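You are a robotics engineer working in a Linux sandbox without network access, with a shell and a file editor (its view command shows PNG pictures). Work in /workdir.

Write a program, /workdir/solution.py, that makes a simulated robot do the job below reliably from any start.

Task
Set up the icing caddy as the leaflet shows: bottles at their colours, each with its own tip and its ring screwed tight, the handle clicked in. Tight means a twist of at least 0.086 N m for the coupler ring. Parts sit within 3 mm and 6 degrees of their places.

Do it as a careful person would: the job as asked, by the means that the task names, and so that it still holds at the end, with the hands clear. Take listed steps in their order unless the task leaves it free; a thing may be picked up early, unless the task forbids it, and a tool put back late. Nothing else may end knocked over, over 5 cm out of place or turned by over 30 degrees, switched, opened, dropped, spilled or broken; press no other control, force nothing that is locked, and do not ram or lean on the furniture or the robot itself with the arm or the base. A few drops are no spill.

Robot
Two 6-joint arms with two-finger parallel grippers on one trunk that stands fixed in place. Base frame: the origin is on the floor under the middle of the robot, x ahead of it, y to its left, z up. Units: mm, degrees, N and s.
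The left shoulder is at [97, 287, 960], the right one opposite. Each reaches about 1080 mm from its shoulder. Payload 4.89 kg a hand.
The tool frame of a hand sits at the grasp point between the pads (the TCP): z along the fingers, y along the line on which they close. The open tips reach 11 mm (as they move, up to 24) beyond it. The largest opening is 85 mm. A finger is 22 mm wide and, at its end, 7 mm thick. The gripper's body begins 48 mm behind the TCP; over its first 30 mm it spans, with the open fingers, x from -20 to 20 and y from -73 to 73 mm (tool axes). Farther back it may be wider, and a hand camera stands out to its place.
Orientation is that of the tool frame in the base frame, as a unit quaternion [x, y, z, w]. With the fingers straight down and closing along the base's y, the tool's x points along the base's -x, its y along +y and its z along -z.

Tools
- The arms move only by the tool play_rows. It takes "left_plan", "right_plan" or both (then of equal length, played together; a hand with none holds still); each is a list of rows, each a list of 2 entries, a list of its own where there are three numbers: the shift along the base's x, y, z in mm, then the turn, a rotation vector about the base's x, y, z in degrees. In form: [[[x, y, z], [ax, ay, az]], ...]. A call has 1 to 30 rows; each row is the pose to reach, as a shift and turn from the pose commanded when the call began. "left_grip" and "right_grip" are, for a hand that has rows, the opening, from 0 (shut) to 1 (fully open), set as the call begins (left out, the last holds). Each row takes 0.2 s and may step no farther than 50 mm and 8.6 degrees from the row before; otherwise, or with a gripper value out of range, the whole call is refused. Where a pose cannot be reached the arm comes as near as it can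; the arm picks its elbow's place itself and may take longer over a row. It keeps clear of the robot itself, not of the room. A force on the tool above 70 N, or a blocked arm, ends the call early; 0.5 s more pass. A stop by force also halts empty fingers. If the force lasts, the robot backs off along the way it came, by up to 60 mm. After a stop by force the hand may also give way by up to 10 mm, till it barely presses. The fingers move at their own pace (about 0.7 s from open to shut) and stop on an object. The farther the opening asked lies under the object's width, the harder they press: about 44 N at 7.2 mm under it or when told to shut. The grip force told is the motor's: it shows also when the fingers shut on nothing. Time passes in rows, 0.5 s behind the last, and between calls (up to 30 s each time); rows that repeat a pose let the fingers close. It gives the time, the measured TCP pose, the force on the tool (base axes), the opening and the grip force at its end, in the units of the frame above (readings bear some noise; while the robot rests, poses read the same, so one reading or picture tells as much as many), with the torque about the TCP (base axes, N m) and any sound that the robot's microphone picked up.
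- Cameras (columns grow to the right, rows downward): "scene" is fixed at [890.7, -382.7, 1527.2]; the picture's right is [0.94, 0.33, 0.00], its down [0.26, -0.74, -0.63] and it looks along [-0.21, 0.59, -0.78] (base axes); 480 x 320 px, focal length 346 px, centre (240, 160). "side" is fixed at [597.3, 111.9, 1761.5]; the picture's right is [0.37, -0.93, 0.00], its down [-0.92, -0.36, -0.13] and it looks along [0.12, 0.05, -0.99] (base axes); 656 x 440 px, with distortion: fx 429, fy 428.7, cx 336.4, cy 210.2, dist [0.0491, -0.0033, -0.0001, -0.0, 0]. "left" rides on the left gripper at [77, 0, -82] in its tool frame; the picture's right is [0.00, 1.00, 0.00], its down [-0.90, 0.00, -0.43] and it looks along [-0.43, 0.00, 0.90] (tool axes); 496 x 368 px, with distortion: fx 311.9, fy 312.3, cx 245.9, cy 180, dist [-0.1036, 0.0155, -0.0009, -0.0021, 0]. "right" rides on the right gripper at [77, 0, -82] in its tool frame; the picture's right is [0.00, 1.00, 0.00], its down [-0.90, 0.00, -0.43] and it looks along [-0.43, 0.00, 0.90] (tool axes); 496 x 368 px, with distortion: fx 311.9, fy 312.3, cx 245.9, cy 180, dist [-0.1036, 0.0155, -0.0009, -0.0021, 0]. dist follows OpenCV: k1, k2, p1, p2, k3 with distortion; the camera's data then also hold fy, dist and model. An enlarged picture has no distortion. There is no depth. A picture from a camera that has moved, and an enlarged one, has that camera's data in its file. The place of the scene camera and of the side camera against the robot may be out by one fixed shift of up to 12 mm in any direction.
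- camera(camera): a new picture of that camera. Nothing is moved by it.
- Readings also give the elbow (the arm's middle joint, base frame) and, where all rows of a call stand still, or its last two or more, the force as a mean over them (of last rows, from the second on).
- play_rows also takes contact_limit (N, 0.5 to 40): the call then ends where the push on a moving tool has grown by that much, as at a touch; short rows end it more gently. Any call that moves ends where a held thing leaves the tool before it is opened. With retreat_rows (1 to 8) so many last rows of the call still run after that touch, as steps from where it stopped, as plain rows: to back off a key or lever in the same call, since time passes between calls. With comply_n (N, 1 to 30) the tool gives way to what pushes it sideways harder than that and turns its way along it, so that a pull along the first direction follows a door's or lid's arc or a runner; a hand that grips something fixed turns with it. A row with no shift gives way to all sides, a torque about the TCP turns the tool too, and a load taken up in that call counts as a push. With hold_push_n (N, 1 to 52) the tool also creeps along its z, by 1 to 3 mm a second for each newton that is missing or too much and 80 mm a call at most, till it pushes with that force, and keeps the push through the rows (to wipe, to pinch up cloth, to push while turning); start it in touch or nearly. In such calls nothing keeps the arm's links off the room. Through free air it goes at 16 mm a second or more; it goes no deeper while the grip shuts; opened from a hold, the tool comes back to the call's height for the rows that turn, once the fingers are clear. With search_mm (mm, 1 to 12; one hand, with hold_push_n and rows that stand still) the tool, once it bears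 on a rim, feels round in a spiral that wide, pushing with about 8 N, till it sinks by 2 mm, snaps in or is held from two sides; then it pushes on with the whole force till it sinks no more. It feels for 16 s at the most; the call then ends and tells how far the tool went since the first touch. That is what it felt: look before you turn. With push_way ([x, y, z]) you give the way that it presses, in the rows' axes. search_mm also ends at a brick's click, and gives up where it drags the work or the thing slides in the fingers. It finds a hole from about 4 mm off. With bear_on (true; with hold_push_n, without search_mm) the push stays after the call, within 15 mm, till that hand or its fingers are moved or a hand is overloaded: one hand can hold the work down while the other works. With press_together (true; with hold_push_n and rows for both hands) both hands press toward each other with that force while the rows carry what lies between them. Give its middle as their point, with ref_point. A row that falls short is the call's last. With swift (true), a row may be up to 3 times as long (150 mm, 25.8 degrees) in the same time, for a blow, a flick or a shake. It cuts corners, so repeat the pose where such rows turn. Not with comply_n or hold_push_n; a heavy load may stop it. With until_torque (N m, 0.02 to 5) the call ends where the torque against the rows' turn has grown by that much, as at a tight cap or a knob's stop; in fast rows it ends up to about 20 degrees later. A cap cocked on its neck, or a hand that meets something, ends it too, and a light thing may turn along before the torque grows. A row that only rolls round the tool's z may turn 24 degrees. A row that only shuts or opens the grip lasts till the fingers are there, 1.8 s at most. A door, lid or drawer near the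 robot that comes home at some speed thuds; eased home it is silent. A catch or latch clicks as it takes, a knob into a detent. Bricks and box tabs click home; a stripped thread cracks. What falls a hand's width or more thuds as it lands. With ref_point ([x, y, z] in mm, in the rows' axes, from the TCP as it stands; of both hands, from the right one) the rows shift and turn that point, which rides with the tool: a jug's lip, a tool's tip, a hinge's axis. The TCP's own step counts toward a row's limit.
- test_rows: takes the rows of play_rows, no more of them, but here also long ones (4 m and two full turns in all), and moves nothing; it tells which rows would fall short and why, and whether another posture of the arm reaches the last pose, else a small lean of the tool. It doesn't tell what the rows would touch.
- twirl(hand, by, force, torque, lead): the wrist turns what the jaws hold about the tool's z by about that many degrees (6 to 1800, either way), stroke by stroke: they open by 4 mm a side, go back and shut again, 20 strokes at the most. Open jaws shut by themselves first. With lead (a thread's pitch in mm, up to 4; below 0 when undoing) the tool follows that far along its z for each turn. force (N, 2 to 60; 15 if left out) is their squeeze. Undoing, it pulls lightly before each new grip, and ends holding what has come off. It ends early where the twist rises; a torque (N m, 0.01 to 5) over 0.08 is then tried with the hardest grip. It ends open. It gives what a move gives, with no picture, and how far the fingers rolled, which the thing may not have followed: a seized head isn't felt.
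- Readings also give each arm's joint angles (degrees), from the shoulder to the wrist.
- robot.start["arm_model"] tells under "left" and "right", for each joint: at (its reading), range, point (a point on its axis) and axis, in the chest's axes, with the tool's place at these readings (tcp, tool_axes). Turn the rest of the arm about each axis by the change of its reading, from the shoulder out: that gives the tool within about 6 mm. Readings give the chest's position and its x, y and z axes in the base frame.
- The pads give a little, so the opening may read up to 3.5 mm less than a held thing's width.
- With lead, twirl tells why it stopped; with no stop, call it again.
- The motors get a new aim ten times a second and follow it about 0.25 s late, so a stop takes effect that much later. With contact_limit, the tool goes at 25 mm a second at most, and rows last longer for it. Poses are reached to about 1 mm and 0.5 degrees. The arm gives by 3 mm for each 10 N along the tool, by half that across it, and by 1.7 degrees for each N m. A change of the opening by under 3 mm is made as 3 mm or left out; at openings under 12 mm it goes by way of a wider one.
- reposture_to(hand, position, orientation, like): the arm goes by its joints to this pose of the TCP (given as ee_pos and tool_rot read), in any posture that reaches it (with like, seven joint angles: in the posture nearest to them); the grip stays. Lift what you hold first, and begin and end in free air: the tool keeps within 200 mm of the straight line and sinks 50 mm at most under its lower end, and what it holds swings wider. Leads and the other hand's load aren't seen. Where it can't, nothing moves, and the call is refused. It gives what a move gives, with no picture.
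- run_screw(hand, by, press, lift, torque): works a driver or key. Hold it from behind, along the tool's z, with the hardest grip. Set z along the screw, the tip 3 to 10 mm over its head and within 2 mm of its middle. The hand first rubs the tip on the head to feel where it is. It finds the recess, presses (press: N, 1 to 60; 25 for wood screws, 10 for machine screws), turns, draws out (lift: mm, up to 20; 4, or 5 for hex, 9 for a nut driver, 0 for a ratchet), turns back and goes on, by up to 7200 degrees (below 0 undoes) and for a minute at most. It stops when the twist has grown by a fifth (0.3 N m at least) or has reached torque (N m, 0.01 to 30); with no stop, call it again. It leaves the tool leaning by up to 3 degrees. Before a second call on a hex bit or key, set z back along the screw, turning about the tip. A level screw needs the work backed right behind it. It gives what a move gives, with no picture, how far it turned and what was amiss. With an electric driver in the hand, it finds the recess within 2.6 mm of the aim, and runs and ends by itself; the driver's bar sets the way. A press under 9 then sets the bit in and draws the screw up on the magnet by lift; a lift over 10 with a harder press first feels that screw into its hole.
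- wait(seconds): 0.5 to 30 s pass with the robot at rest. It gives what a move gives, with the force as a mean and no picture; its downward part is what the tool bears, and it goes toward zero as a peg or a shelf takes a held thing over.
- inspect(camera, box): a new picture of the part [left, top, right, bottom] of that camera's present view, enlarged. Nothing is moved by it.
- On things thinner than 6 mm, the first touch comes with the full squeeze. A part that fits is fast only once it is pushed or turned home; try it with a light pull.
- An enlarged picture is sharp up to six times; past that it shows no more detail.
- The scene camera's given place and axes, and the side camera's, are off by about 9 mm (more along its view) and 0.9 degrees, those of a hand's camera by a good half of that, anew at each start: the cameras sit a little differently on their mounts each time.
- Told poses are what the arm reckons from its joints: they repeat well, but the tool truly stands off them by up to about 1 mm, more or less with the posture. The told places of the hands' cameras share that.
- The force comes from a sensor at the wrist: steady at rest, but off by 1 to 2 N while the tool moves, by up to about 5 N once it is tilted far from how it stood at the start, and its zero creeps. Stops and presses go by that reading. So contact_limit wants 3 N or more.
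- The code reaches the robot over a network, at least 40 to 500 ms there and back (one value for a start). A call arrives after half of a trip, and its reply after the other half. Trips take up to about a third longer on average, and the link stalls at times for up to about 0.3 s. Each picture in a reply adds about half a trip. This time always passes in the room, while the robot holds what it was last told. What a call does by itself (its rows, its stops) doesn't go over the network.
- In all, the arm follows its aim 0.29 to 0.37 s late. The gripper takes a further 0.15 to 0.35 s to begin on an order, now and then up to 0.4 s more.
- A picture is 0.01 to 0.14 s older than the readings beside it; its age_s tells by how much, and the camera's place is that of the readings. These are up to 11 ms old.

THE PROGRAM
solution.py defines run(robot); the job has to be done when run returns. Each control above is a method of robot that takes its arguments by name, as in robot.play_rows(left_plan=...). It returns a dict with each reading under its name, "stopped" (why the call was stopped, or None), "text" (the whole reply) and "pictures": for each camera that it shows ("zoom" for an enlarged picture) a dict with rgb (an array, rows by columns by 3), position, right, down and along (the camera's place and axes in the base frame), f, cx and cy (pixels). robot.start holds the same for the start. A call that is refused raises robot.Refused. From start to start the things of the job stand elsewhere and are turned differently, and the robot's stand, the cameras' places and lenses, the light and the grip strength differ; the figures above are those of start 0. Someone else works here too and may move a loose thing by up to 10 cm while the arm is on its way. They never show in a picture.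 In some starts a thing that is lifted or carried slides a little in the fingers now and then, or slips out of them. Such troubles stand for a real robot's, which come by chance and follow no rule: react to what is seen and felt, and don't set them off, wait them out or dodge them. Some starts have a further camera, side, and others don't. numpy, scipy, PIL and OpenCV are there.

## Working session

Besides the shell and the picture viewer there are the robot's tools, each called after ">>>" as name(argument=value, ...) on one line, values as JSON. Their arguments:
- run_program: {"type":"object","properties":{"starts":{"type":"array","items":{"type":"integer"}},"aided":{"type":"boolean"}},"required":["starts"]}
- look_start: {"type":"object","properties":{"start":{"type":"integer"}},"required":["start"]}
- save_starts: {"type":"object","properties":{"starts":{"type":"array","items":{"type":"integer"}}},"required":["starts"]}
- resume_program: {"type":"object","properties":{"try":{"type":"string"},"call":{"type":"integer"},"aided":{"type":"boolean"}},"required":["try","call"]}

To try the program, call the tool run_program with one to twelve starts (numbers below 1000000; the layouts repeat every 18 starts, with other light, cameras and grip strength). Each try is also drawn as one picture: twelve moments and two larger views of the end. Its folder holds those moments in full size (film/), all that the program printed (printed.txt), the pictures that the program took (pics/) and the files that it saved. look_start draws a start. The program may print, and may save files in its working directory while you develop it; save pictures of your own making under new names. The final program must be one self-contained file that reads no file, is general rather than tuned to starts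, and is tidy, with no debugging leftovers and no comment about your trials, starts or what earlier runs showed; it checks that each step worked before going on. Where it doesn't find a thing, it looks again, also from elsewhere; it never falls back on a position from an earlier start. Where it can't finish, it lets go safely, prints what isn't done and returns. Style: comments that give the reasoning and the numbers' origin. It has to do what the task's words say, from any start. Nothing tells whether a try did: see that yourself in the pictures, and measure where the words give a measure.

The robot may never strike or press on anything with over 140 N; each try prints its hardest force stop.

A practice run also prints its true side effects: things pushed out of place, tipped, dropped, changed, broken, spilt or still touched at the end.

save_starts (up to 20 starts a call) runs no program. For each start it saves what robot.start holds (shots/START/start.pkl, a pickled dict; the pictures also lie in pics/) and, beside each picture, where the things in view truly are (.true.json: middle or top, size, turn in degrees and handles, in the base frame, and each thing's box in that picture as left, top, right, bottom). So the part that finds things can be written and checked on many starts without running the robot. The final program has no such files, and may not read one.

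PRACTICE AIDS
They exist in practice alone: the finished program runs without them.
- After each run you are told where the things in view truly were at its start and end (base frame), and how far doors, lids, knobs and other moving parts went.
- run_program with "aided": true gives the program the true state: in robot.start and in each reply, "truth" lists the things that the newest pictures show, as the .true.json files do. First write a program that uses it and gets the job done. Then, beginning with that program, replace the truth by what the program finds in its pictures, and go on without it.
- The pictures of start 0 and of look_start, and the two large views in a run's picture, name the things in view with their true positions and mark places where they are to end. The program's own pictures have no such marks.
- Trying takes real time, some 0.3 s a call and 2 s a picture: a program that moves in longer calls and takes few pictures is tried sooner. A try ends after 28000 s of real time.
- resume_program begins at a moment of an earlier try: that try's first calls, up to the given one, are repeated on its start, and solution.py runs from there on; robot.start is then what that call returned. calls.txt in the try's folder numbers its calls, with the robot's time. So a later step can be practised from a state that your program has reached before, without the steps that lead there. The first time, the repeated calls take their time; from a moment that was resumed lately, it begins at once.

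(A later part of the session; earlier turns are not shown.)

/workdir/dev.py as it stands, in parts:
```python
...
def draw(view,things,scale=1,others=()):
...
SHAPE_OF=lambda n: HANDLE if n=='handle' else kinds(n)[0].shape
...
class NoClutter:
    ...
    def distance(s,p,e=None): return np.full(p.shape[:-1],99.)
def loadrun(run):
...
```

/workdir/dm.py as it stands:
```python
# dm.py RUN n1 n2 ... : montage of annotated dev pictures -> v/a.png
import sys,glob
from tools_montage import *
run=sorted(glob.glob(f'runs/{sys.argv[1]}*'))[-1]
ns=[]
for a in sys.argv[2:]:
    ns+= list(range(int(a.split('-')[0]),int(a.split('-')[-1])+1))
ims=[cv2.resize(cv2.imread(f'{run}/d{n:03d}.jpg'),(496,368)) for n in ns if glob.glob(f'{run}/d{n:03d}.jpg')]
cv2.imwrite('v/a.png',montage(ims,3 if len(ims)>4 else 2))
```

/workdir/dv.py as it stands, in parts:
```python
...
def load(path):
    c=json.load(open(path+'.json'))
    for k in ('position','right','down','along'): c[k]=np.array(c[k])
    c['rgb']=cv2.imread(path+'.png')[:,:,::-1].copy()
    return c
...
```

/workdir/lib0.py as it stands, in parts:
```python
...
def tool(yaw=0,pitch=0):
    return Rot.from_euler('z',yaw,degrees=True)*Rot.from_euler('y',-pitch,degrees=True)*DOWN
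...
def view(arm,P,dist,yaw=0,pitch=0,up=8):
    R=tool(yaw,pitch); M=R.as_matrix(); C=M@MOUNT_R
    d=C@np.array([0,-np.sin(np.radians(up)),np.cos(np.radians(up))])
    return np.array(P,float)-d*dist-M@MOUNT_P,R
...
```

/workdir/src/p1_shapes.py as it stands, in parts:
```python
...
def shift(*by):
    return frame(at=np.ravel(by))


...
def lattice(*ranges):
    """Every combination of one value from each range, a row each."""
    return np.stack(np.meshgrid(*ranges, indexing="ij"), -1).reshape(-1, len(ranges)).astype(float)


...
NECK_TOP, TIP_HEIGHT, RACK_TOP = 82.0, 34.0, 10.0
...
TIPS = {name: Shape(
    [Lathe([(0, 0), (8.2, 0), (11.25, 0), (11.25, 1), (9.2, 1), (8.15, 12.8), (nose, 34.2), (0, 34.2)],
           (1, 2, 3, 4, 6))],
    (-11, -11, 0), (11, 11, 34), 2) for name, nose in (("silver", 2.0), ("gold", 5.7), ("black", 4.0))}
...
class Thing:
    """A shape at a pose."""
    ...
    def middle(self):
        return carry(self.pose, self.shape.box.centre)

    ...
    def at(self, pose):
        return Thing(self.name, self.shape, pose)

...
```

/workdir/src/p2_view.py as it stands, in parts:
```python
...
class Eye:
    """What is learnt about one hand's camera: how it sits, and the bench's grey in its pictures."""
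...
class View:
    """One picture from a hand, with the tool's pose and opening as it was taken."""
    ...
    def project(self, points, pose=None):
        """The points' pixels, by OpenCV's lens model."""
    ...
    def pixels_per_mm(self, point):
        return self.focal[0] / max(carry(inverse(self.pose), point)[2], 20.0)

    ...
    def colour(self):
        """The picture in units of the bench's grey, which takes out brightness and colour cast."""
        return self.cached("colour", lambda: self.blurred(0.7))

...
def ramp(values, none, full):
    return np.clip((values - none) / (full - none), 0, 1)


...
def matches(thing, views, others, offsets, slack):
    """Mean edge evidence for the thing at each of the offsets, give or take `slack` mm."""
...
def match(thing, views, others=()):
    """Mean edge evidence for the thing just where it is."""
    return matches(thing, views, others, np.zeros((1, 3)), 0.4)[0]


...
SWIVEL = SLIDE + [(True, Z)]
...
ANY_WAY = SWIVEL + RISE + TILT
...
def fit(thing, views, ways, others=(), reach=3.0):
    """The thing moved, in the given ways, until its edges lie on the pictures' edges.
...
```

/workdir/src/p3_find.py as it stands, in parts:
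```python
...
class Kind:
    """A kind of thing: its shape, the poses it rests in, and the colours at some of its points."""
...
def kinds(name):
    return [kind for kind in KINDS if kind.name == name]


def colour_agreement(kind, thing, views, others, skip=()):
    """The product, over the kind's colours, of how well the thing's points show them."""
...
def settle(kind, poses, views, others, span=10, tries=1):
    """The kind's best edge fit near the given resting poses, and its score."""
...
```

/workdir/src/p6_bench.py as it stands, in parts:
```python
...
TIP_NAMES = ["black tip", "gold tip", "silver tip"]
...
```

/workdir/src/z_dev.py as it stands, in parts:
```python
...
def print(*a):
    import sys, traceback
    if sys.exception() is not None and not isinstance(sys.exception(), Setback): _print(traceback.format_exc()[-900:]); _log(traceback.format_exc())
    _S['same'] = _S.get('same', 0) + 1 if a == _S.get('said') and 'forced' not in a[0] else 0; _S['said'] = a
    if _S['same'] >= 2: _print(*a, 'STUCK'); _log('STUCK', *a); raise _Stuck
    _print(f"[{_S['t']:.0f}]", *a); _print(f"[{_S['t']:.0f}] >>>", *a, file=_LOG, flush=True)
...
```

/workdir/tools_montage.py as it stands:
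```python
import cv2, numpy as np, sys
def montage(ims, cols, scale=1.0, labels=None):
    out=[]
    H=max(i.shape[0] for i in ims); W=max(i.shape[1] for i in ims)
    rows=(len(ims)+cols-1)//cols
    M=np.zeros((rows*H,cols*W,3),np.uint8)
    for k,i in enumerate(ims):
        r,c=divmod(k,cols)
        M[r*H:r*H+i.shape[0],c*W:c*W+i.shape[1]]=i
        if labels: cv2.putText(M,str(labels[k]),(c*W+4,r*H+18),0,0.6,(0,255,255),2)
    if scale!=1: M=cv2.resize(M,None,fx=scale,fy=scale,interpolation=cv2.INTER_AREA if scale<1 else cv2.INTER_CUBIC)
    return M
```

View /workdir/v/a.png

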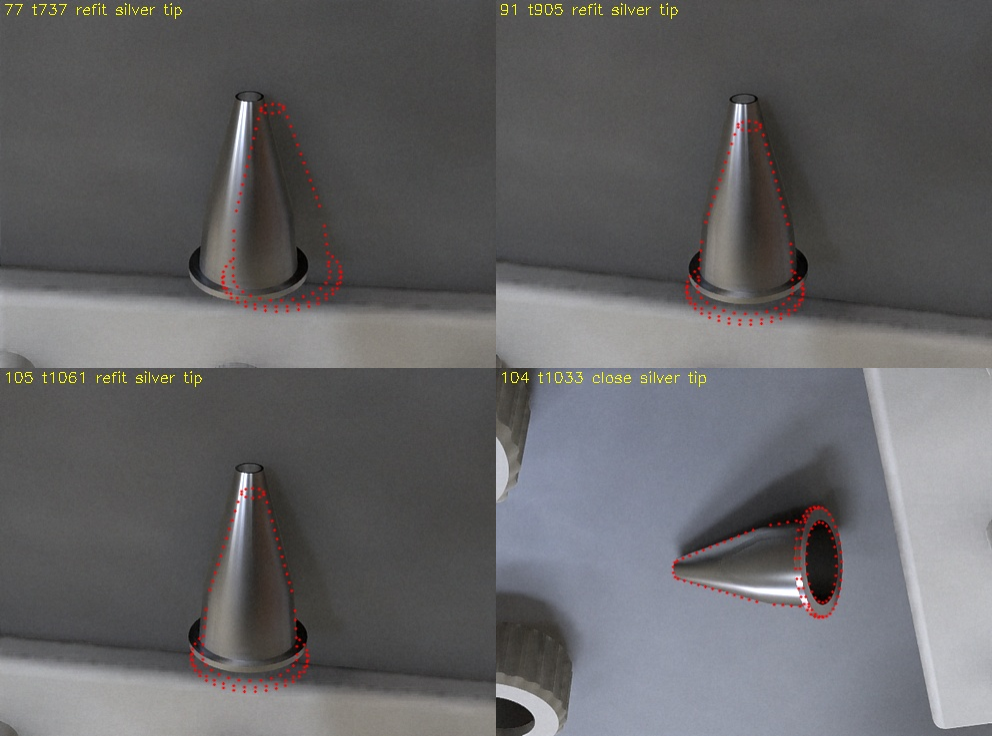

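```bash
cd /workdir; cat > t_refit2.py <<'EOF'
from dev import *
import re
def old(thing,view,others,ways):
    offsets = lattice(*[np.arange(-6, 6.1, 1.5)] * 2, (0,))
    scores = matches(thing, [view], others, offsets, slack=0.9)
    offset = offsets[np.argmax(scores - 0.004 * np.linalg.norm(offsets, axis=1))]
    return fit(thing.at(shift(offset) @ thing.pose), [view], ways, others, reach=2 + 0.02 * thing.shape.box.half.max())
def new(thing,view,others,ways):
    a=old(thing,view,others,ways)
    b=fit(thing,[view],ways,others,reach=2 + 0.02 * thing.shape.box.half.max())
    return a,b
n=0
for run in sys.argv[1:]:
    V,job=loadrun(run.split('/')[1]); used=set()
    for l in open(run+'/log.txt'):
        m=re.match(r'\[(\d+)\]\s+refit (.+?) d ',l)
        if not m: continue
        t,name=int(m[1]),m[2]
        vs=[(k,v) for k,v in enumerate(V) if round(v.t)==t and v.dist is None and name in v.things and k not in used]
        if not vs: continue
        thing=vs[0][1].things[name]
        k,v=min(vs,key=lambda kv: np.linalg.norm(kv[1].project(kv[1].things[name].middle)-kv[1].size/2)/kv[1].pixels_per_mm(thing.middle))
        used.add(k); thing=v.things[name]
        others=[x for nn,x in v.things.items() if nn!=name]+([v.load.at(v.tool@v.load.pose)] if v.load else [])
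        a,b=new(thing,v,others,SWIVEL); n+=1
        if np.linalg.norm(a.middle-b.middle)>0.7:
            print(run[5:],t,name,'slid',(a.middle-thing.middle).round(1),round(match(a,[v],others),2),'zero',(b.middle-thing.middle).round(1),round(match(b,[v],others),2),flush=True)
print(n)
EOF
(timeout 560 python t_refit2.py runs/023_* runs/029_* > /tmp/r1.txt 2>&1 &) ; timeout 560 python t_refit2.py runs/025_* runs/026_* > /tmp/r2.txt 2>&1; sleep 5; cat /tmp/r1.txt /tmp/r2.txt | cut -c1-160
```

```text
023_start74 524 caddy slid [-0.1  1.5  0. ] 0.31 zero [-0.1 -0.   0. ] 0.3
029_start209 2583 caddy slid [-0.   1.5  0. ] 0.24 zero [-0.  0.  0.] 0.26
029_start307 742 silver tip slid [7.6 1.5 0. ] 0.29 zero [0.  0.3 0. ] 0.36
029_start314 1105 caddy slid [ 4.1 -1.5  0. ] 0.31 zero [2.7 0.  0. ] 0.28
029_start319 737 silver tip slid [1.7 5.3 0. ] 0.29 zero [-0.4 -0.2  0. ] 0.39
029_start319 905 silver tip slid [5.6 1.5 0. ] 0.31 zero [-0.1 -0.2  0. ] 0.39
029_start319 1061 silver tip slid [5.5 1.8 0. ] 0.33 zero [0.4 0.1 0. ] 0.39
029_start328 430 pink bottle slid [ 5.6 -2.3  0. ] 0.07 zero [-0.7 -2.8  0. ] 0.05
029_start328 1760 caddy slid [0.1 3.  0. ] 0.29 zero [ 0.1 -0.   0. ] 0.26
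029_start328 3158 green bottle slid [ 1.  -0.3  0. ] 0.36 zero [-0.1  0.   0. ] 0.48
577
026_start208 372 caddy slid [1.6 3.1 0. ] 0.1 zero [0.2 0.  0. ] 0.23
026_start214 620 blue bottle slid [-1.4  0.4  0. ] 0.5 zero [-0.6  0.4 -0. ] 0.5
734
```

```bash
cd /workdir; grep -n -E "silver|>>>|FORCED" runs/029_start307/log.txt | grep -v "caddy:\|caddy \[" | cut -c1-200 | head -40; echo; grep -h -E "TAKE silver.*open 28" runs/0*/log.txt | wc -l; grep -A6 -E "TAKE silver.*open 28" runs/0*/log.txt | grep -E "TAKE|refit silver|>>>|in hand" | cut -c6-170
```

```text
12:[134]   close silver tip [973.4  75.3 756.4] tilt 0 edges 0.44 colour 0.76
42:[274] FORCED DROP black tip [841.5 134.9 924. ]
43:[277] >>> Setback: forced drop.
56:[417]   close silver tip [973.4  75.5 756.4] tilt 0 edges 0.46 colour 0.73
60:[417] TAKE silver tip left cost 6.4 open 32 lean 20 yaw 15 -> lean 20 yaw -14 [836.  266.3 833.3]
61:[424]   refit silver tip d [0.1 0.  0. ] turn [0. 0. 0.] m 0.49 #47
62:[439] FORCED DROP silver tip [920.2 138.2 864.6]
64:[443] >>> Setback: forced drop.
75:[559]   close silver tip [989.  177.4 746.2] tilt 105 edges 0.40 colour 0.78
87:[610] FORCED DROP gold tip [938.7 -63.4 942.8]
89:[613] >>> Setback: forced drop.
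100:[735]   close silver tip [988.9 177.3 746.2] tilt 105 edges 0.41 colour 0.71
104:[735] TAKE silver tip left cost 228.1 open 42 lean 12 yaw -6 -> lean 12 yaw -15 [690.4 208.  750.5]
105:[742]   refit silver tip d [7.6 1.5 0. ] turn [-0.  -0.  -2.2] m 0.29 #75
106:[764]   in hand silver tip d [1.  0.  5.1] turn [ 0.  0. -0.] m 0.26->0.38 w 21.8 g 19.7 #76 TRUE d [ 5.8 -2.4 -7.3] tilt 105 (believed 104)
119:[902]   close silver tip [665.6 207.8 746.2] tilt 105 edges 0.42 colour 0.20
120:[913]   close silver tip [ 879.2 -189.3  746.2] tilt 105 edges 0.18 colour 0.37
121:[922]   close silver tip [ 601.7 -205.   746.2] tilt 105 edges 0.12 colour 0.50
122:[932]   close silver tip [ 678.3 -193.3  746.2] tilt 105 edges 0.17 colour 0.17
123:[951]   tumble silver tip seed [1110.   20.  795.] -> [1122.7   37.1  802.7] tilt 138 score 0.28 #96 TRUE [665.0, 207.0, 747.0] 105
124:[974]   tumble silver tip seed [742. 448. 859.] -> [732.5 440.4 864.1] tilt 82 score 0.13 #98 TRUE [665.0, 207.0, 747.0] 105
125:[1001]   tumble silver tip seed [836. 266. 850.] -> [842.7 262.  832.9] tilt 118 score 0.09 #100 TRUE [665.0, 207.0, 747.0] 105
126:[1030]   tumble silver tip seed [837. 201. 850.] -> [826.9 205.9 838.2] tilt 117 score 0.12 #102 TRUE [665.0, 207.0, 747.0] 105
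127:[1052]   tumble silver tip seed [778. 440. 851.] -> [795.1 432.8 864.8] tilt 102 score 0.12 #104 TRUE [665.0, 207.0, 747.0] 105
128:[1079]   tumble silver tip seed [842.  52. 787.] -> [840.1  37.8 771.9] tilt 66 score 0.10 #106 TRUE [665.0, 207.0, 747.0] 105
129:[1103]   tumble silver tip seed [714.  60. 755.] -> [706.   44.1 739.1] tilt 66 score 0.19 #108 TRUE [665.0, 207.0, 747.0] 105
130:[1125]   tumble silver tip seed [854. -16. 755.] -> [856.3 -16.6 744. ] tilt 157 score 0.10 #110 TRUE [665.0, 207.0, 747.0] 105
134:[1125] LOST silver tip [([665.0, 207.0, 747.0], 105)]
135:[1125] >>> Setback: no hand can get at the gold tip.
146:[1250]   close silver tip [665.5 208.  746.2] tilt 105 edges 0.42 colour 0.17
147:[1260]   close silver tip [ 879.1 -188.9  746.2] tilt 105 edges 0.20 colour 0.43
148:[1269]   close silver tip [ 677.9 -193.5  746.2] tilt 105 edges 0.17 colour 0.15
149:[1279]   close silver tip [863.4 -26.9 756.2] tilt 105 edges 0.18 colour 0.62
150:[1294]   tumble silver tip seed [1110.   20.  811.] -> [1103.6   36.9  809.9] tilt 115 score 0.28 #131 TRUE [665.0, 207.0, 747.0] 105
151:[1309]   tumble silver tip seed [1106.   24.  771.] -> [1126.9   38.7  781.3] tilt 124 score 0.24 #133 TRUE [665.0, 207.0, 747.0] 105
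152:[1332]   tumble silver tip seed [836. 266. 851.] -> [842.7 262.  833.4] tilt 118 score 0.10 #135 TRUE [665.0, 207.0, 747.0] 105
153:[1360]   tumble silver tip seed [837. 201. 851.] -> [827.3 206.1 837.9] tilt 117 score 0.12 #137 TRUE [665.0, 207.0, 747.0] 105
154:[1385]   tumble silver tip seed [774. 448. 851.] -> [779.  470.6 862.5] tilt 115 score 0.10 #139 TRUE [665.0, 207.0, 747.0] 105
155:[1408]   tumble silver tip seed [850.  52. 779.] -> [845.   47.9 761.1] tilt 116 score 0.12 #141 TRUE [665.0, 207.0, 747.0] 105
156:[1431]   tumble silver tip seed [718.  60. 755.] -> [702.6  38.9 761.4] tilt 41 score 0.17 #143 TRUE [665.0, 207.0, 747.0] 105

6
024_start103/log.txt:[516] TAKE silver tip left cost 27.0 open 28 lean 24 yaw 9 -> lean 61 yaw -95 [678.   98.2 742.6]
024_start103/log.txt-[546]   refit silver tip d [-1.   2.3  0. ] turn [-0.   0.  -2.1] m 0.27 #61
024_start103/log.txt-[565]   in hand silver tip d [-0. -0.  0.] turn [-0.  0.  0.] m 0.37->0.37 w 17.3 g 23.6 #62 TRUE d [ 0.8 -0.5  0.3] tilt 21 (believed 20)
024_start77/log.txt:[704] TAKE silver tip left cost 27.5 open 28 lean 24 yaw -9 -> lean 61 yaw -135 [741.9  83.9 743.6]
024_start77/log.txt-[729]   refit silver tip d [0.3 0.4 0. ] turn [ 0.   0.  -0.2] m 0.47 #80
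024_start77/log.txt-[749]   in hand silver tip d [-0.  0.  0.] turn [-0.  0.  0.] m 0.48->0.48 w 17.6 g 20.3 #81 TRUE d [-0.1  0.4 -1.2] tilt 20 (believed 20)
029_start314/log.txt:[1105] TAKE silver tip left cost 32.2 open 28 lean 24 yaw -69 -> lean 61 yaw -135 [753.9 -24.1 745.1]
029_start314/log.txt-[1119]   refit silver tip d [-0.  -0.1  0. ] turn [-0.  -0.  -0.8] m 0.52 #109
029_start314/log.txt-[1132] >>> Setback: the fingers didn't close on the silver tip.
029_start319/log.txt:[709] TAKE silver tip left cost 27.0 open 28 lean 24 yaw 9 -> lean 61 yaw -95 [678.   98.2 743.3]
029_start319/log.txt-[737]   refit silver tip d [1.7 5.3 0. ] turn [-0.   0.   4.2] m 0.29 #77
029_start319/log.txt-[747] >>> Setback: the fingers didn't close on the silver tip.
029_start319/log.txt:[876] TAKE silver tip left cost 27.0 open 28 lean 24 yaw 15 -> lean 61 yaw -95 [678.   98.2 743.3]
029_start319/log.txt-[905]   refit silver tip d [5.6 1.5 0. ] turn [ 0.   0.  -1.2] m 0.31 #91
029_start319/log.txt-[915] >>> Setback: the fingers didn't close on the silver tip.
029_start319/log.txt:[1033] TAKE silver tip left cost 27.0 open 28 lean 24 yaw 12 -> lean 61 yaw -95 [678.   98.2 743.3]
029_start319/log.txt-[1061]   refit silver tip d [5.5 1.8 0. ] turn [-0.   0.  -0.4] m 0.33 #105
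```

```bash
cd /workdir; awk -F'[][]' '$2>=1090 && $2<=1400' runs/029_start314/log.txt | grep -v "caddy:\|caddy \[" | cut -c1-230 | head -30; python dm.py 029_start314 106-109
```

```text
[1101]     l [831.  181.7 860.4] F [ 0.9 -1.3  0.6] Tz 0.26 w 16.4 g 18.9 | touch 
[1101]   lowered -1.1
[1105]   refit caddy d [-0.   0.1  0. ] turn [ 0.  0. -0.] m 0.56 #107
[1105]   refit gold tip d [-0.3  0.2  0. ] turn [ 0.  0. -0.] m 0.50 #108
[1105] TAKE silver tip left cost 32.2 open 28 lean 24 yaw -69 -> lean 61 yaw -135 [753.9 -24.1 745.1]
[1119]   refit silver tip d [-0.  -0.1  0. ] turn [-0.  -0.  -0.8] m 0.52 #109
[1132] >>> Setback: the fingers didn't close on the silver tip.
[1207]   close pink ring [668.1 -29.  749.8] tilt 0 edges 0.55 colour 0.69
[1207]   close pink ring [668.4 -27.  749.9] tilt 180 edges 0.27 colour 0.49
[1207]   close pink ring [665.5 -31.4 758.3] tilt 90 edges 0.16 colour 0.50
[1222]   close green ring [ 725.9 -108.4  749.8] tilt 0 edges 0.55 colour 0.70
[1222]   close green ring [ 726.4 -106.4  749.9] tilt 180 edges 0.25 colour 0.46
[1222]   close green ring [ 725.4 -114.3  758.3] tilt 90 edges 0.15 colour 0.46
[1237]   close blue ring [656.5 179.1 749.8] tilt 0 edges 0.56 colour 1.00
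[1237]   close blue ring [655.4 177.4 749.9] tilt 180 edges 0.31 colour 0.91
[1237]   close blue ring [657.5 181.3 758.3] tilt 90 edges 0.19 colour 0.31
[1251]   close black tip [1036.5 -108.7  748.8] tilt 102 edges 0.43 colour 0.48
[1260]   close black tip [901.7 -36.6 748.8] tilt 102 edges 0.63 colour 0.52
[1273]   close silver tip [1036.2 -109.2  748.1] tilt 105 edges 0.55 colour 0.52
[1273] survey 6 level 741.3 wall 581 mount [-2.7  1.1 -6.8] cpu 291
[1304] TAKE black tip right cost 47.3 open 48 lean 9 yaw 17 -> lean 20 yaw 125 [769.7  -8.3 752.5]
[1310]   refit black tip d [-1.3  0.3  0. ] turn [ 0. -0.  2.] m 0.53 #125
[1331]   in hand black tip d [-0.  0.  0.] turn [-0. -0.  0.] m 0.56->0.56 w 35.1 g 23.3 #126 TRUE d [0.1 1.1 1.2] tilt 103 (believed 102)
[1345]     r [752.4 -15.2 768.6] F [ 1.2 -0.8  1.9] Tz -0.04 w 35.1 g 23.1 | touch 
[1345]   lowered 0.4
```

View /workdir/v/a.png

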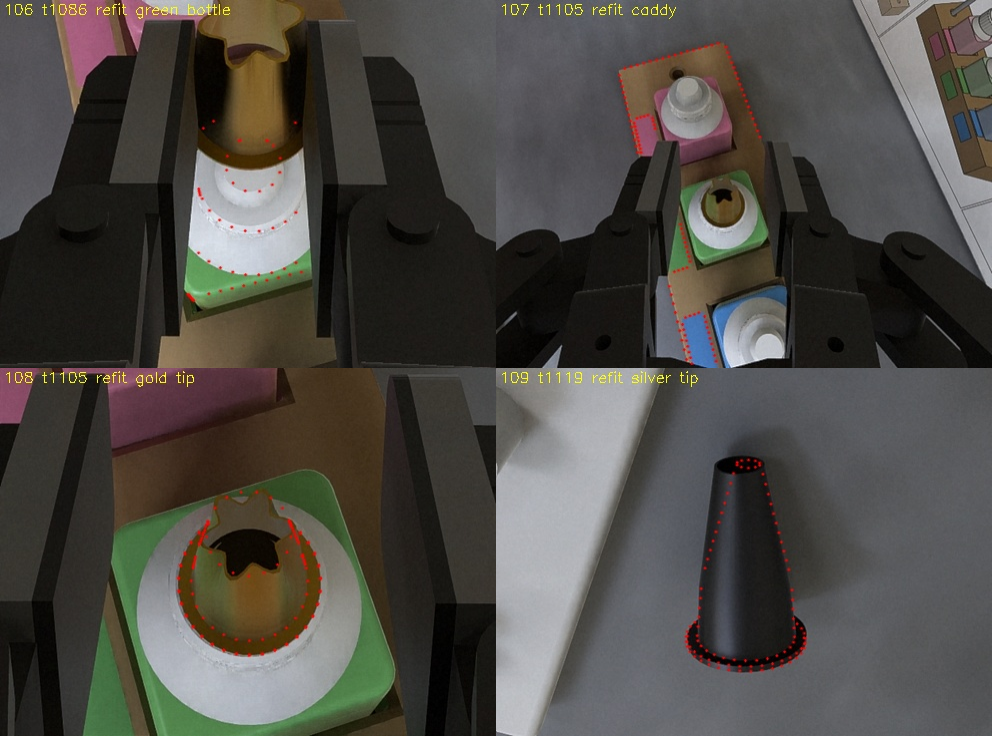

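```bash
cd /workdir; grep -E "close (black|silver|gold) tip|FORCED|survey" runs/029_start314/log.txt | cut -c1-140 | head -60; ls runs | wc -l; ls runs/*/dev.pkl | wc -l; ls data/ident*
```

```text
[124]   close black tip [800.2  23.1 758.3] tilt 0 edges 0.60 colour 1.00
[138]   close gold tip [ 832.3 -134.   758.3] tilt 0 edges 0.48 colour 1.00
[152]   close silver tip [912.9  55.3 758.3] tilt 0 edges 0.51 colour 0.69
[152] survey 1 level 741.3 wall 581 mount [-2.7  1.1 -6.8] cpu 44
[265] FORCED DROP green bottle [830.7 197.2 906.5]
[433]   close black tip [800.5  23.1 758.3] tilt 0 edges 0.60 colour 1.00
[449]   close gold tip [ 832.1 -133.8  758.3] tilt 0 edges 0.46 colour 1.00
[463]   close silver tip [912.9  55.5 758.3] tilt 0 edges 0.52 colour 0.68
[463] survey 2 level 741.3 wall 581 mount [-2.7  1.1 -6.8] cpu 121
[531] FORCED DROP black tip [799.9  30.9 844.1]
[646]   close black tip [904.6 -37.4 748.8] tilt 102 edges 0.62 colour 0.53
[661]   close gold tip [ 832.3 -134.   758.3] tilt 0 edges 0.47 colour 1.00
[676]   close silver tip [913.1  55.7 758.3] tilt 0 edges 0.51 colour 0.67
[676] survey 3 level 741.3 wall 581 mount [-2.7  1.1 -6.8] cpu 160
[699] FORCED DROP silver tip [909.7  55.  845.2]
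[823]   close black tip [1036.3 -108.5  748.8] tilt 102 edges 0.44 colour 0.47
[838]   close gold tip [ 832.3 -133.7  758.3] tilt 0 edges 0.48 colour 1.00
[853]   close silver tip [904.5 -38.  748.1] tilt 105 edges 0.52 colour 0.57
[853] survey 4 level 741.3 wall 581 mount [-2.7  1.1 -6.8] cpu 208
[874] FORCED DROP gold tip [829.2 -40.5 860.1]
[997]   close black tip [1036.4 -108.3  748.8] tilt 102 edges 0.45 colour 0.48
[1010]   close gold tip [923.5 -10.  749.7] tilt 99 edges 0.52 colour 0.99
[1022]   close silver tip [ 878.6 -190.4  748.1] tilt 105 edges 0.16 colour 0.58
[1032]   close silver tip [ 603.5 -198.3  748.1] tilt 105 edges 0.10 colour 0.69
[1043]   close silver tip [ 678.3 -194.   748.1] tilt 105 edges 0.14 colour 0.39
[1053]   close silver tip [905.3 -37.5 748.1] tilt 105 edges 0.52 colour 0.52
[1053] survey 5 level 741.3 wall 581 mount [-2.7  1.1 -6.8] cpu 250
[1251]   close black tip [1036.5 -108.7  748.8] tilt 102 edges 0.43 colour 0.48
[1260]   close black tip [901.7 -36.6 748.8] tilt 102 edges 0.63 colour 0.52
[1273]   close silver tip [1036.2 -109.2  748.1] tilt 105 edges 0.55 colour 0.52
[1273] survey 6 level 741.3 wall 581 mount [-2.7  1.1 -6.8] cpu 291
[1471]   close black tip [1036.5 -108.5  748.8] tilt 102 edges 0.43 colour 0.46
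[1486]   close black tip [728.3 541.  748.8] tilt 102 edges 0.17 colour 0.48
[1496]   close black tip [586.7 325.3 748.8] tilt 102 edges 0.25 colour 0.35
[1508]   close black tip [757.7 -21.2 748.8] tilt 102 edges 0.62 colour 0.85
[1521]   close silver tip [1036.  -109.2  748.1] tilt 105 edges 0.57 colour 0.53
[1521] survey 7 level 741.3 wall 581 mount [-2.7  1.1 -6.8] cpu 329
[1683]   close silver tip [1036.2 -109.2  748.1] tilt 105 edges 0.56 colour 0.53
[1683] survey 8 level 741.3 wall 581 mount [-2.7  1.1 -6.8] cpu 359
[1800]   close silver tip [1036.  -109.2  748.1] tilt 105 edges 0.58 colour 0.53
[1800] survey 9 level 741.3 wall 581 mount [-2.7  1.1 -6.8] cpu 390
101
63
data/ident_020_start44.pkl
data/ident_020_start45.pkl
data/ident_020_start47.pkl
data/ident_020_start48.pkl
data/ident_020_start50.pkl
data/ident_020_start51.pkl
```

```bash
cd /workdir; rm -f data/ident_*; cat > t_cases.py <<'EOF'
# collects the close-look pairs on tips of aided runs -> data/tipcases.pkl
from dev import *
import re,os,collections
R=[]
for run in sorted(glob.glob('runs/0*')):
    tag=run.split('/')[1]
    if not os.path.exists(run+'/dev.pkl') or not os.path.exists(run+'/log.txt'): continue
    d=pickle.load(open(run+'/dev.pkl','rb')); seen=collections.Counter(); level=d['level']
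    for l in open(run+'/log.txt'):
        m=re.match(r'\[(\d+)\]\s+close (\w+ tip) ',l)
        if not m: continue
        t,name=int(m[1]),m[2]
        vs=[v for v in d['views'] if 'dist' not in v['pic'] and t-30<v['t']<=t+0.5 and v['opening']>80 and name in v['things']][-2:]
        if len(vs)<2 or not vs[-1].get('truth') or not np.allclose(vs[0]['things'][name],vs[1]['things'][name]): continue
        things={n:Thing(n,SHAPE_OF(n),p) for n,p in vs[0]['things'].items()}; seed=things.pop(name)
        tr=[x for x in vs[-1]['truth'] if 'tip' in x['name'] and np.linalg.norm(x['centre']-seed.middle)<25]; tr=tr[0] if tr else None
        key=tuple((seed.middle[:2]/15).round()); seen[key]+=1
        if seen[key]>(2 if tr and tr['tilt']>45 else 1): continue
        R.append(dict(tag=tag,t=t,name=name,truth=tr,seed=seed.middle,level=level,things={n:x.pose for n,x in things.items()},eye=d['eyes'][vs[0]['side']],views=[{k:v[k] for k in('pic','tool','opening')} for v in vs]))
pickle.dump(R,open('data/tipcases.pkl','wb'))
print(len(R), collections.Counter((r['truth']['name'][:6],r['truth']['tilt']>45) if r['truth'] else None for r in R))
EOF
timeout 560 python t_cases.py; ls -la data/tipcases.pkl
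```

```text
349 Counter({None: 111, ('silver', False): 47, ('gold i', False): 44, ('black ', False): 42, ('gold i', True): 40, ('silver', True): 34, ('black ', True): 31})
-rw-r--r-- 1 agent agent 154927420 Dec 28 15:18 data/tipcases.pkl
```

```bash
cd /workdir; cat >> dev.py <<'EOF'
def tipcase(r):
    e=Eye(); e.mount,e.grey=r['eye']; e.calibrated=True
    V=[View(dict(v['pic'],rgb=cv2.imdecode(v['pic']['rgb'],1)),v['tool'],v['opening'],e) for v in r['views']]
    return V,{n:Thing(n,SHAPE_OF(n),p) for n,p in r['things'].items()}
EOF
cat > t_ident.py <<'EOF'
from dev import *
R=pickle.load(open('data/tipcases.pkl','rb')); part=int(sys.argv[1]); out={}
for k,r in list(enumerate(R))[part::2]:
    V,things=tipcase(r); others=list(things.values()); base=np.r_[r['seed'][:2],r['level']]
    levels=(0,RACK_TOP) if things['rack'].distance(base[None])[0]<12 else (0,)
    res={}
    for n in TIP_NAMES if r['truth'] else [r['name']]:
        kind=kinds(n)[0]
        edges,th=settle(kind,[shift(base+l*Z)@s for l in levels for s in kind.stances],V,others,span=14,tries=6)
        res[n]=(edges,colour_agreement(kind,th,V,others,('busy','calm')),th.pose)
    out[k]=res
    if k%20<2: pickle.dump(out,open(f'data/ident{part}.pkl','wb'))
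pickle.dump(out,open(f'data/ident{part}.pkl','wb')); print('done')
EOF
export OMP_NUM_THREADS=1 OPENBLAS_NUM_THREADS=1; (python t_ident.py 0 > /tmp/i0.txt 2>&1 &); timeout 570 python t_ident.py 1 > /tmp/i1.txt 2>&1; cat /tmp/i0.txt /tmp/i1.txt; python -c "
import pickle
print([len(pickle.load(open(f'/workdir/data/ident{k}.pkl','rb'))) for k in (0,1)])"
```

```text
done
[161, 174]
```

```bash
cd /workdir; sleep 45; cat /tmp/i0.txt; cat > t_ident2.py <<'EOF'
from dev import *
R=pickle.load(open('data/tipcases.pkl','rb')); I={**pickle.load(open('data/ident0.pkl','rb')),**pickle.load(open('data/ident1.pkl','rb'))}
import collections
G=collections.defaultdict(list)
for k,res in I.items():
    r=R[k]; tr=r['truth']
    true=tr and tr['name'].split()[0]+' tip'
    for n,(e,c,p) in res.items():
        G[(true or '-', (tr['tilt']>45) if tr else False, n)].append((e,c,e-res[true][0] if tr else 0,e*np.sqrt(c),k))
for key in sorted(G):
    a=np.array(G[key]); q=lambda i: np.percentile(a[:,i],(0,10,50,90,100)).round(2)
    print(key,len(a),'edges',q(0),'colour',q(1),'vs true',q(2)[[0,2,3,4]],'score',q(3)[[0,1,3,4]])
EOF
python t_ident2.py
```

```text
done
('-', False, 'black tip') 23 edges [0.06 0.13 0.16 0.21 0.6 ] colour [0.   0.02 0.41 0.71 0.81] vs true [0. 0. 0. 0.] score [0.   0.01 0.14 0.54]
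('-', False, 'gold tip') 29 edges [0.08 0.1  0.15 0.2  0.22] colour [0.13 0.32 0.67 1.   1.  ] vs true [0. 0. 0. 0.] score [0.04 0.07 0.16 0.22]
('-', False, 'silver tip') 59 edges [0.   0.11 0.15 0.18 0.29] colour [0.   0.02 0.5  1.   1.  ] vs true [0. 0. 0. 0.] score [0.   0.02 0.14 0.24]
('black tip', False, 'black tip') 42 edges [0.56 0.58 0.62 0.69 0.7 ] colour [0.87 0.94 1.   1.   1.  ] vs true [0. 0. 0. 0.] score [0.55 0.58 0.67 0.7 ]
('black tip', False, 'gold tip') 42 edges [0.3  0.35 0.38 0.42 0.44] colour [0.   0.   0.   0.   0.01] vs true [-0.29 -0.24 -0.22 -0.16] score [0.   0.   0.   0.03]
('black tip', False, 'silver tip') 42 edges [0.39 0.44 0.46 0.54 0.55] colour [0.   0.   0.09 0.36 0.62] vs true [-0.2  -0.16 -0.13 -0.11] score [0.   0.02 0.28 0.43]
('black tip', True, 'black tip') 31 edges [0.48 0.53 0.6  0.64 0.67] colour [0.52 0.57 0.9  0.99 1.  ] vs true [0. 0. 0. 0.] score [0.43 0.46 0.6  0.66]
('black tip', True, 'gold tip') 31 edges [0.15 0.39 0.46 0.49 0.49] colour [0.  0.  0.  0.  0.1] vs true [-0.33 -0.15 -0.12 -0.05] score [0.   0.   0.02 0.14]
('black tip', True, 'silver tip') 31 edges [0.37 0.42 0.49 0.52 0.55] colour [0.03 0.08 0.3  0.55 0.6 ] vs true [-0.17 -0.1  -0.08 -0.07] score [0.07 0.14 0.37 0.39]
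('gold tip', False, 'black tip') 44 edges [0.39 0.4  0.43 0.46 0.47] colour [0.   0.02 0.19 0.32 0.41] vs true [-0.11 -0.07 -0.05 -0.02] score [0.   0.06 0.24 0.28]
('gold tip', False, 'gold tip') 44 edges [0.47 0.48 0.5  0.52 0.53] colour [0.89 0.93 0.98 1.   1.  ] vs true [0. 0. 0. 0.] score [0.45 0.46 0.51 0.53]
('gold tip', False, 'silver tip') 44 edges [0.37 0.38 0.4  0.42 0.47] colour [0. 0. 0. 0. 0.] vs true [-0.13 -0.1  -0.08 -0.06] score [0. 0. 0. 0.]
('gold tip', True, 'black tip') 40 edges [0.15 0.4  0.44 0.5  0.52] colour [0.   0.   0.1  0.38 0.52] vs true [-0.11 -0.07 -0.03 -0.  ] score [0.   0.   0.28 0.31]
('gold tip', True, 'gold tip') 40 edges [0.18 0.48 0.52 0.55 0.6 ] colour [0.32 0.78 0.94 1.   1.  ] vs true [0. 0. 0. 0.] score [0.12 0.47 0.53 0.59]
('gold tip', True, 'silver tip') 40 edges [0.16 0.35 0.38 0.45 0.48] colour [0.   0.   0.   0.01 0.54] vs true [-0.19 -0.13 -0.07  0.02] score [0.   0.   0.03 0.17]
('silver tip', False, 'black tip') 47 edges [0.24 0.29 0.33 0.35 0.36] colour [0.   0.   0.31 0.4  0.53] vs true [-0.21 -0.17 -0.15 -0.12] score [0.   0.   0.21 0.23]
('silver tip', False, 'gold tip') 47 edges [0.11 0.2  0.25 0.29 0.3 ] colour [0.   0.   0.01 0.06 0.12] vs true [-0.34 -0.25 -0.21 -0.19] score [0.   0.   0.06 0.1 ]
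('silver tip', False, 'silver tip') 47 edges [0.4  0.45 0.5  0.53 0.55] colour [0.61 0.69 0.81 1.   1.  ] vs true [0. 0. 0. 0.] score [0.36 0.41 0.5  0.54]
('silver tip', True, 'black tip') 34 edges [0.16 0.25 0.34 0.41 0.45] colour [0.   0.03 0.12 0.44 0.48] vs true [-0.16 -0.08 -0.04  0.01] score [0.   0.05 0.22 0.31]
('silver tip', True, 'gold tip') 34 edges [0.12 0.19 0.27 0.32 0.36] colour [0.   0.   0.02 0.17 0.3 ] vs true [-0.25 -0.17 -0.06  0.02] score [0.   0.   0.12 0.14]
('silver tip', True, 'silver tip') 34 edges [0.15 0.27 0.43 0.52 0.56] colour [0.17 0.51 0.64 0.76 0.88] vs true [0. 0. 0. 0.] score [0.12 0.18 0.42 0.45]
```

```bash
cd /workdir; cat > t_ident3.py <<'EOF'
from dev import *
R=pickle.load(open('data/tipcases.pkl','rb')); I={**pickle.load(open('data/ident0.pkl','rb')),**pickle.load(open('data/ident1.pkl','rb'))}
for p in (0.5,0.25):
    print('power',p); M=[]
    for k,res in sorted(I.items()):
        r=R[k]; tr=r['truth']
        if not tr: continue
        true=tr['name'].split()[0]+' tip'; s={n:e*c**p for n,(e,c,_) in res.items()}
        margin=s[true]-max(v for n,v in s.items() if n!=true); M.append(margin)
        if p==0.25 and (margin<0.05 or s[true]<0.34): print(k,r['tag'],r['t'],true,tr['centre'],tr['tilt'],{n[:3]:(round(e,2),round(c,2)) for n,(e,c,_) in res.items()},round(s[true],2),round(margin,2))
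    print(np.percentile(M,(0,2,5,10,50)).round(2))
    F=sorted((round(e*c**p,2),k) for k,res in I.items() if not R[k]['truth'] for e,c,_ in res.values()); print(F[-8:])
EOF
python t_ident3.py
```

```text
power 0.5
[-0.05  0.05  0.09  0.17  0.31]
[(np.float64(0.16), 80), (np.float64(0.16), 209), (np.float64(0.16), 338), (np.float64(0.19), 217), (np.float64(0.2), 194), (np.float64(0.22), 193), (np.float64(0.24), 34), (np.float64(0.54), 133)]
power 0.25
142 020_start50 547 silver tip [803.0, -172.0, 747.0] 105 {'bla': (np.float64(0.25), np.float64(0.47)), 'gol': (np.float64(0.27), np.float64(0.23)), 'sil': (np.float64(0.26), np.float64(0.86))} 0.25 0.04
157 020_start50 1916 silver tip [759.0, 277.0, 747.0] 105 {'bla': (np.float64(0.26), np.float64(0.05)), 'gol': (np.float64(0.23), np.float64(0.01)), 'sil': (np.float64(0.29), np.float64(0.69))} 0.26 0.14
159 020_start50 2065 silver tip [759.0, 277.0, 747.0] 105 {'bla': (np.float64(0.26), np.float64(0.05)), 'gol': (np.float64(0.24), np.float64(0.0)), 'sil': (np.float64(0.3), np.float64(0.67))} 0.27 0.15
202 024_start103 451 gold tip [886.0, 197.0, 758.0] 171 {'bla': (np.float64(0.15), np.float64(0.52)), 'gol': (np.float64(0.18), np.float64(0.67)), 'sil': (np.float64(0.16), np.float64(0.1))} 0.16 0.03
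219 024_start103 1331 gold tip [886.0, 197.0, 758.0] 171 {'bla': (np.float64(0.21), np.float64(0.43)), 'gol': (np.float64(0.22), np.float64(0.32)), 'sil': (np.float64(0.24), np.float64(0.54))} 0.16 -0.04
264 029_start209 1062 silver tip [720.0, -68.0, 756.0] 147 {'bla': (np.float64(0.17), np.float64(0.44)), 'gol': (np.float64(0.16), np.float64(0.0)), 'sil': (np.float64(0.21), np.float64(0.63))} 0.19 0.05
267 029_start209 1112 silver tip [720.0, -68.0, 756.0] 147 {'bla': (np.float64(0.16), np.float64(0.45)), 'gol': (np.float64(0.15), np.float64(0.01)), 'sil': (np.float64(0.15), np.float64(0.65))} 0.13 0.0
276 029_start209 2278 silver tip [720.0, -68.0, 756.0] 147 {'bla': (np.float64(0.16), np.float64(0.37)), 'gol': (np.float64(0.12), np.float64(0.04)), 'sil': (np.float64(0.21), np.float64(0.52))} 0.18 0.05
292 029_start307 902 silver tip [665.0, 207.0, 747.0] 105 {'bla': (np.float64(0.27), np.float64(0.0)), 'gol': (np.float64(0.28), np.float64(0.17)), 'sil': (np.float64(0.42), np.float64(0.2))} 0.28 0.09
296 029_start307 1250 silver tip [665.0, 207.0, 747.0] 105 {'bla': (np.float64(0.3), np.float64(0.03)), 'gol': (np.float64(0.27), np.float64(0.21)), 'sil': (np.float64(0.42), np.float64(0.17))} 0.27 0.09
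[-0.04  0.05  0.11  0.14  0.24]
[(np.float64(0.17), 344), (np.float64(0.18), 338), (np.float64(0.19), 315), (np.float64(0.2), 217), (np.float64(0.21), 194), (np.float64(0.22), 193), (np.float64(0.27), 34), (np.float64(0.57), 133)]
```

```bash
cd /workdir; cat > t_ident4.py <<'EOF'
from dev import *
R=pickle.load(open('data/tipcases.pkl','rb')); I={**pickle.load(open('data/ident0.pkl','rb')),**pickle.load(open('data/ident1.pkl','rb'))}
ims=[]
for k in map(int,sys.argv[1:]):
    r=R[k]; V,things=tipcase(r); n=r['truth']['name'].split()[0]+' tip' if r['truth'] else r['name']
    th=Thing(n,SHAPE_OF(n),I[k][n][2]); print(k,r['tag'],r['t'],n,th.middle,r['truth'] and r['truth']['centre'])
    for v in V:
        im=draw(v,[th],1,things.values()); cv2.putText(im,str(k),(3,20),0,.7,(0,255,255),2); ims.append(cv2.resize(im,(372,276)))
cv2.imwrite('v/a.png',montage(ims,4))
EOF
python t_ident4.py 142 157 292 133 34 264
```

```text
142 020_start50 547 silver tip [ 792.89 -174.59  746.49] [803.0, -172.0, 747.0]
157 020_start50 1916 silver tip [758.39 277.27 746.49] [759.0, 277.0, 747.0]
292 029_start307 902 silver tip [665.62 207.78 746.19] [665.0, 207.0, 747.0]
133 020_start47 1232 black tip [661.98 183.97 747.41] None
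34 017_start6 806 silver tip [1053.86 -195.07  746.66] None
264 029_start209 1062 silver tip [717.53 -71.69 756.57] [720.0, -68.0, 756.0]
```

View /workdir/v/a.png

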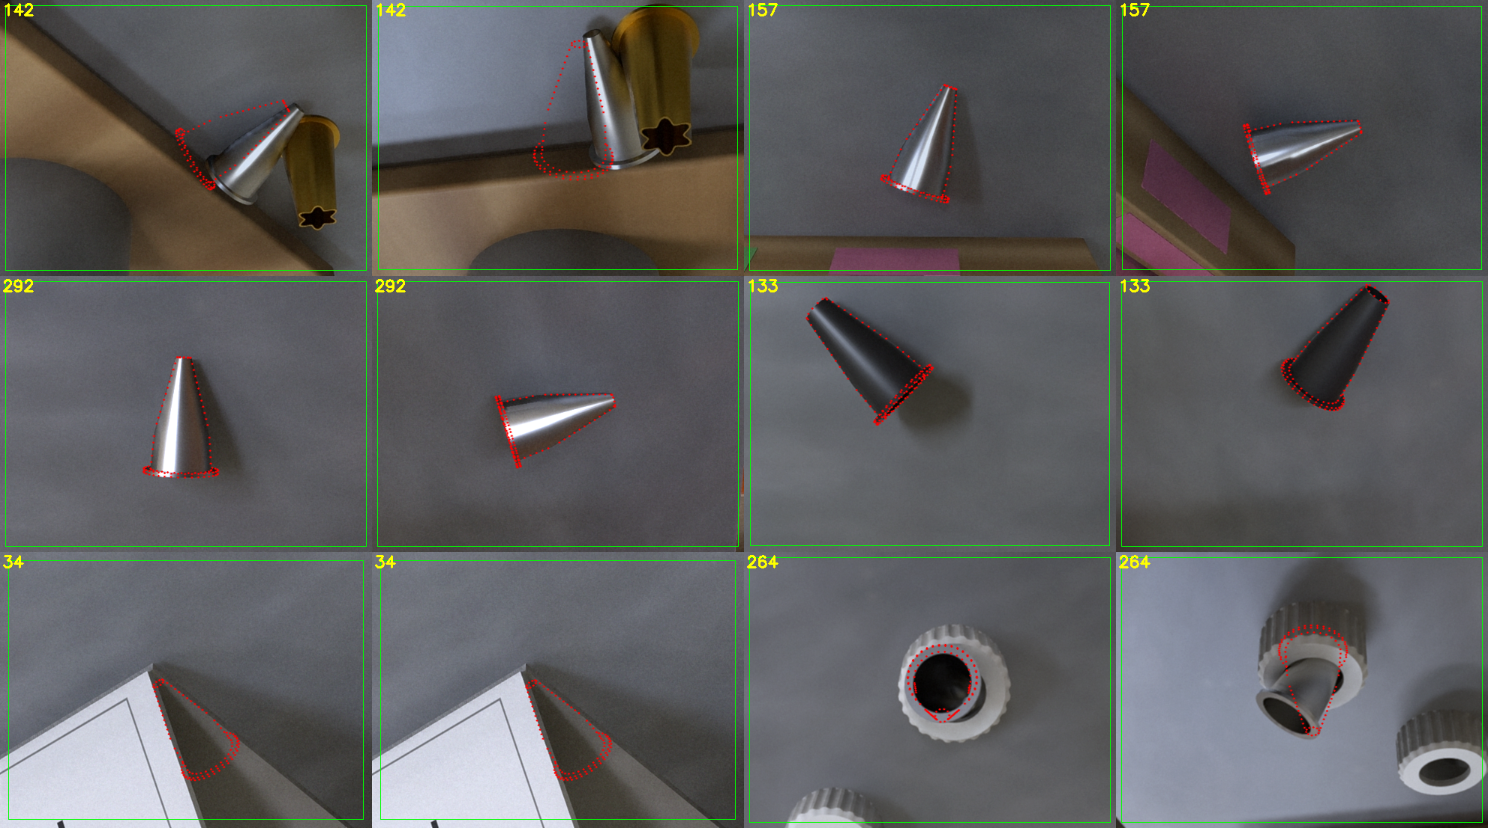

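```bash
cd /workdir; cat > t_ident5.py <<'EOF'
from dev import *
import dev
R=pickle.load(open('data/tipcases.pkl','rb')); I={**pickle.load(open('data/ident0.pkl','rb')),**pickle.load(open('data/ident1.pkl','rb'))}
part=int(sys.argv[1]); out={}
oldc=dev.colour_class
def cc(view,name):
    if name=='silver2':
        image=view.colour(); red, green, blue = np.moveaxis(np.log(image + 0.01), -1, 0)
        bright, coloured = image.max(2), ramp(np.ptp([red, green, blue], axis=0), 0.16, 0.32)
        return (1-coloured)*ramp(bright,0.3,0.5)*ramp(bright,3.2,1.5)
    return oldc(view,name)
dev.colour_class=cc
S2=Kind('silver tip',TIPS['silver'],[],[('silver2',kinds('silver tip')[0].spots[0][1])])
for k,res in sorted(I.items())[part::2]:
    r=R[k]; V,things=tipcase(r); others=list(things.values())
    for sought,(e,c,pose) in res.items():
        row={}
        for n in TIP_NAMES:
            kind=kinds(n)[0]; th=fit(Thing(n,kind.shape,pose),V,ANY_WAY,others,reach=2)
            row[n]=(match(th,V,others),colour_agreement(S2 if n[0]=='s' else kind,th,V,others,('busy','calm')))
        kind=kinds(sought)[0]
        out[k,sought]=(e,colour_agreement(S2 if sought[0]=='s' else kind,Thing(sought,kind.shape,pose),V,others,('busy','calm')),row)
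pickle.dump(out,open(f'data/rival{part}.pkl','wb')); print('done')
EOF
export OMP_NUM_THREADS=1 OPENBLAS_NUM_THREADS=1; (python t_ident5.py 0 > /tmp/i0.txt 2>&1 &); time timeout 570 python t_ident5.py 1 > /tmp/i1.txt 2>&1; sleep 15; cat /tmp/i0.txt /tmp/i1.txt
cat > t_ident6.py <<'EOF'
import pickle,numpy as np
R=pickle.load(open('data/tipcases.pkl','rb')); O={**pickle.load(open('data/rival0.pkl','rb')),**pickle.load(open('data/rival1.pkl','rb'))}
for p in (0.5,0.25):
    T,W,F=[],[],[]
    for (k,sought),(e,c,row) in O.items():
        tr=R[k]['truth']; s={n:a*b**p for n,(a,b) in row.items()}; m=s[sought]-max(v for n,v in s.items() if n!=sought)
        (F if not tr else T if tr['name'].split()[0] in sought else W).append((round(float(e*c**p),2),round(float(m),2),k,sought[:3]))
    print('p',p,'true lowest',sorted(T)[:12]); print('true margins',sorted(T,key=lambda x:x[1])[:10])
    print('wrong',sorted([w for w in W if w[0]>0.2],key=lambda x:-x[1])[:8]); print('false',sorted(F)[-8:])
EOF
python t_ident6.py
```

```text
done
done
p 0.5 true lowest [(0.12, -0.01, 219, 'gol'), (0.12, 0.05, 267, 'sil'), (0.15, 0.01, 276, 'sil'), (0.15, 0.02, 202, 'gol'), (0.17, 0.01, 264, 'sil'), (0.19, 0.08, 296, 'sil'), (0.19, 0.09, 292, 'sil'), (0.24, 0.09, 142, 'sil'), (0.26, 0.19, 159, 'sil'), (0.26, 0.2, 157, 'sil'), (0.3, 0.17, 281, 'sil'), (0.33, 0.06, 152, 'sil')]
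true margins [(0.12, -0.01, 219, 'gol'), (0.37, 0.0, 307, 'sil'), (0.17, 0.01, 264, 'sil'), (0.15, 0.01, 276, 'sil'), (0.15, 0.02, 202, 'gol'), (0.41, 0.03, 305, 'sil'), (0.12, 0.05, 267, 'sil'), (0.33, 0.06, 152, 'sil'), (0.19, 0.08, 296, 'sil'), (0.43, 0.08, 251, 'bla')]
wrong [(0.31, 0.01, 307, 'bla'), (0.3, -0.02, 305, 'bla'), (0.22, -0.08, 152, 'bla'), (0.37, -0.08, 313, 'sil'), (0.35, -0.09, 251, 'sil'), (0.23, -0.11, 112, 'bla'), (0.36, -0.11, 178, 'sil'), (0.37, -0.11, 304, 'sil')]
false [(0.17, 0.15, 298, 'sil'), (0.19, 0.19, 29, 'sil'), (0.2, 0.19, 194, 'gol'), (0.21, 0.17, 217, 'sil'), (0.21, 0.21, 33, 'sil'), (0.22, 0.21, 193, 'gol'), (0.24, 0.15, 34, 'sil'), (0.54, 0.17, 133, 'bla')]
p 0.25 true lowest [(0.13, 0.03, 267, 'sil'), (0.16, -0.0, 219, 'gol'), (0.16, 0.02, 202, 'gol'), (0.18, 0.01, 276, 'sil'), (0.19, -0.0, 264, 'sil'), (0.25, 0.06, 142, 'sil'), (0.27, 0.16, 157, 'sil'), (0.28, 0.12, 292, 'sil'), (0.28, 0.12, 296, 'sil'), (0.28, 0.14, 159, 'sil'), (0.35, 0.14, 281, 'sil'), (0.37, 0.18, 117, 'sil')]
true margins [(0.19, -0.0, 264, 'sil'), (0.16, -0.0, 219, 'gol'), (0.18, 0.01, 276, 'sil'), (0.16, 0.02, 202, 'gol'), (0.44, 0.02, 307, 'sil'), (0.13, 0.03, 267, 'sil'), (0.48, 0.03, 305, 'sil'), (0.39, 0.05, 152, 'sil'), (0.25, 0.06, 142, 'sil'), (0.42, 0.08, 112, 'sil')]
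wrong [(0.21, -0.01, 142, 'bla'), (0.37, -0.01, 307, 'bla'), (0.37, -0.03, 305, 'bla'), (0.29, -0.06, 152, 'bla'), (0.3, -0.08, 112, 'bla'), (0.41, -0.1, 178, 'sil'), (0.34, -0.1, 151, 'bla'), (0.41, -0.1, 251, 'sil')]
false [(0.19, 0.0, 315, 'bla'), (0.21, 0.13, 194, 'gol'), (0.22, 0.11, 217, 'sil'), (0.22, 0.18, 193, 'gol'), (0.22, 0.22, 29, 'sil'), (0.23, 0.24, 33, 'sil'), (0.27, 0.13, 34, 'sil'), (0.57, 0.13, 133, 'bla')]
real	1m34.871s
user	1m32.296s
sys	0m0.649s
```

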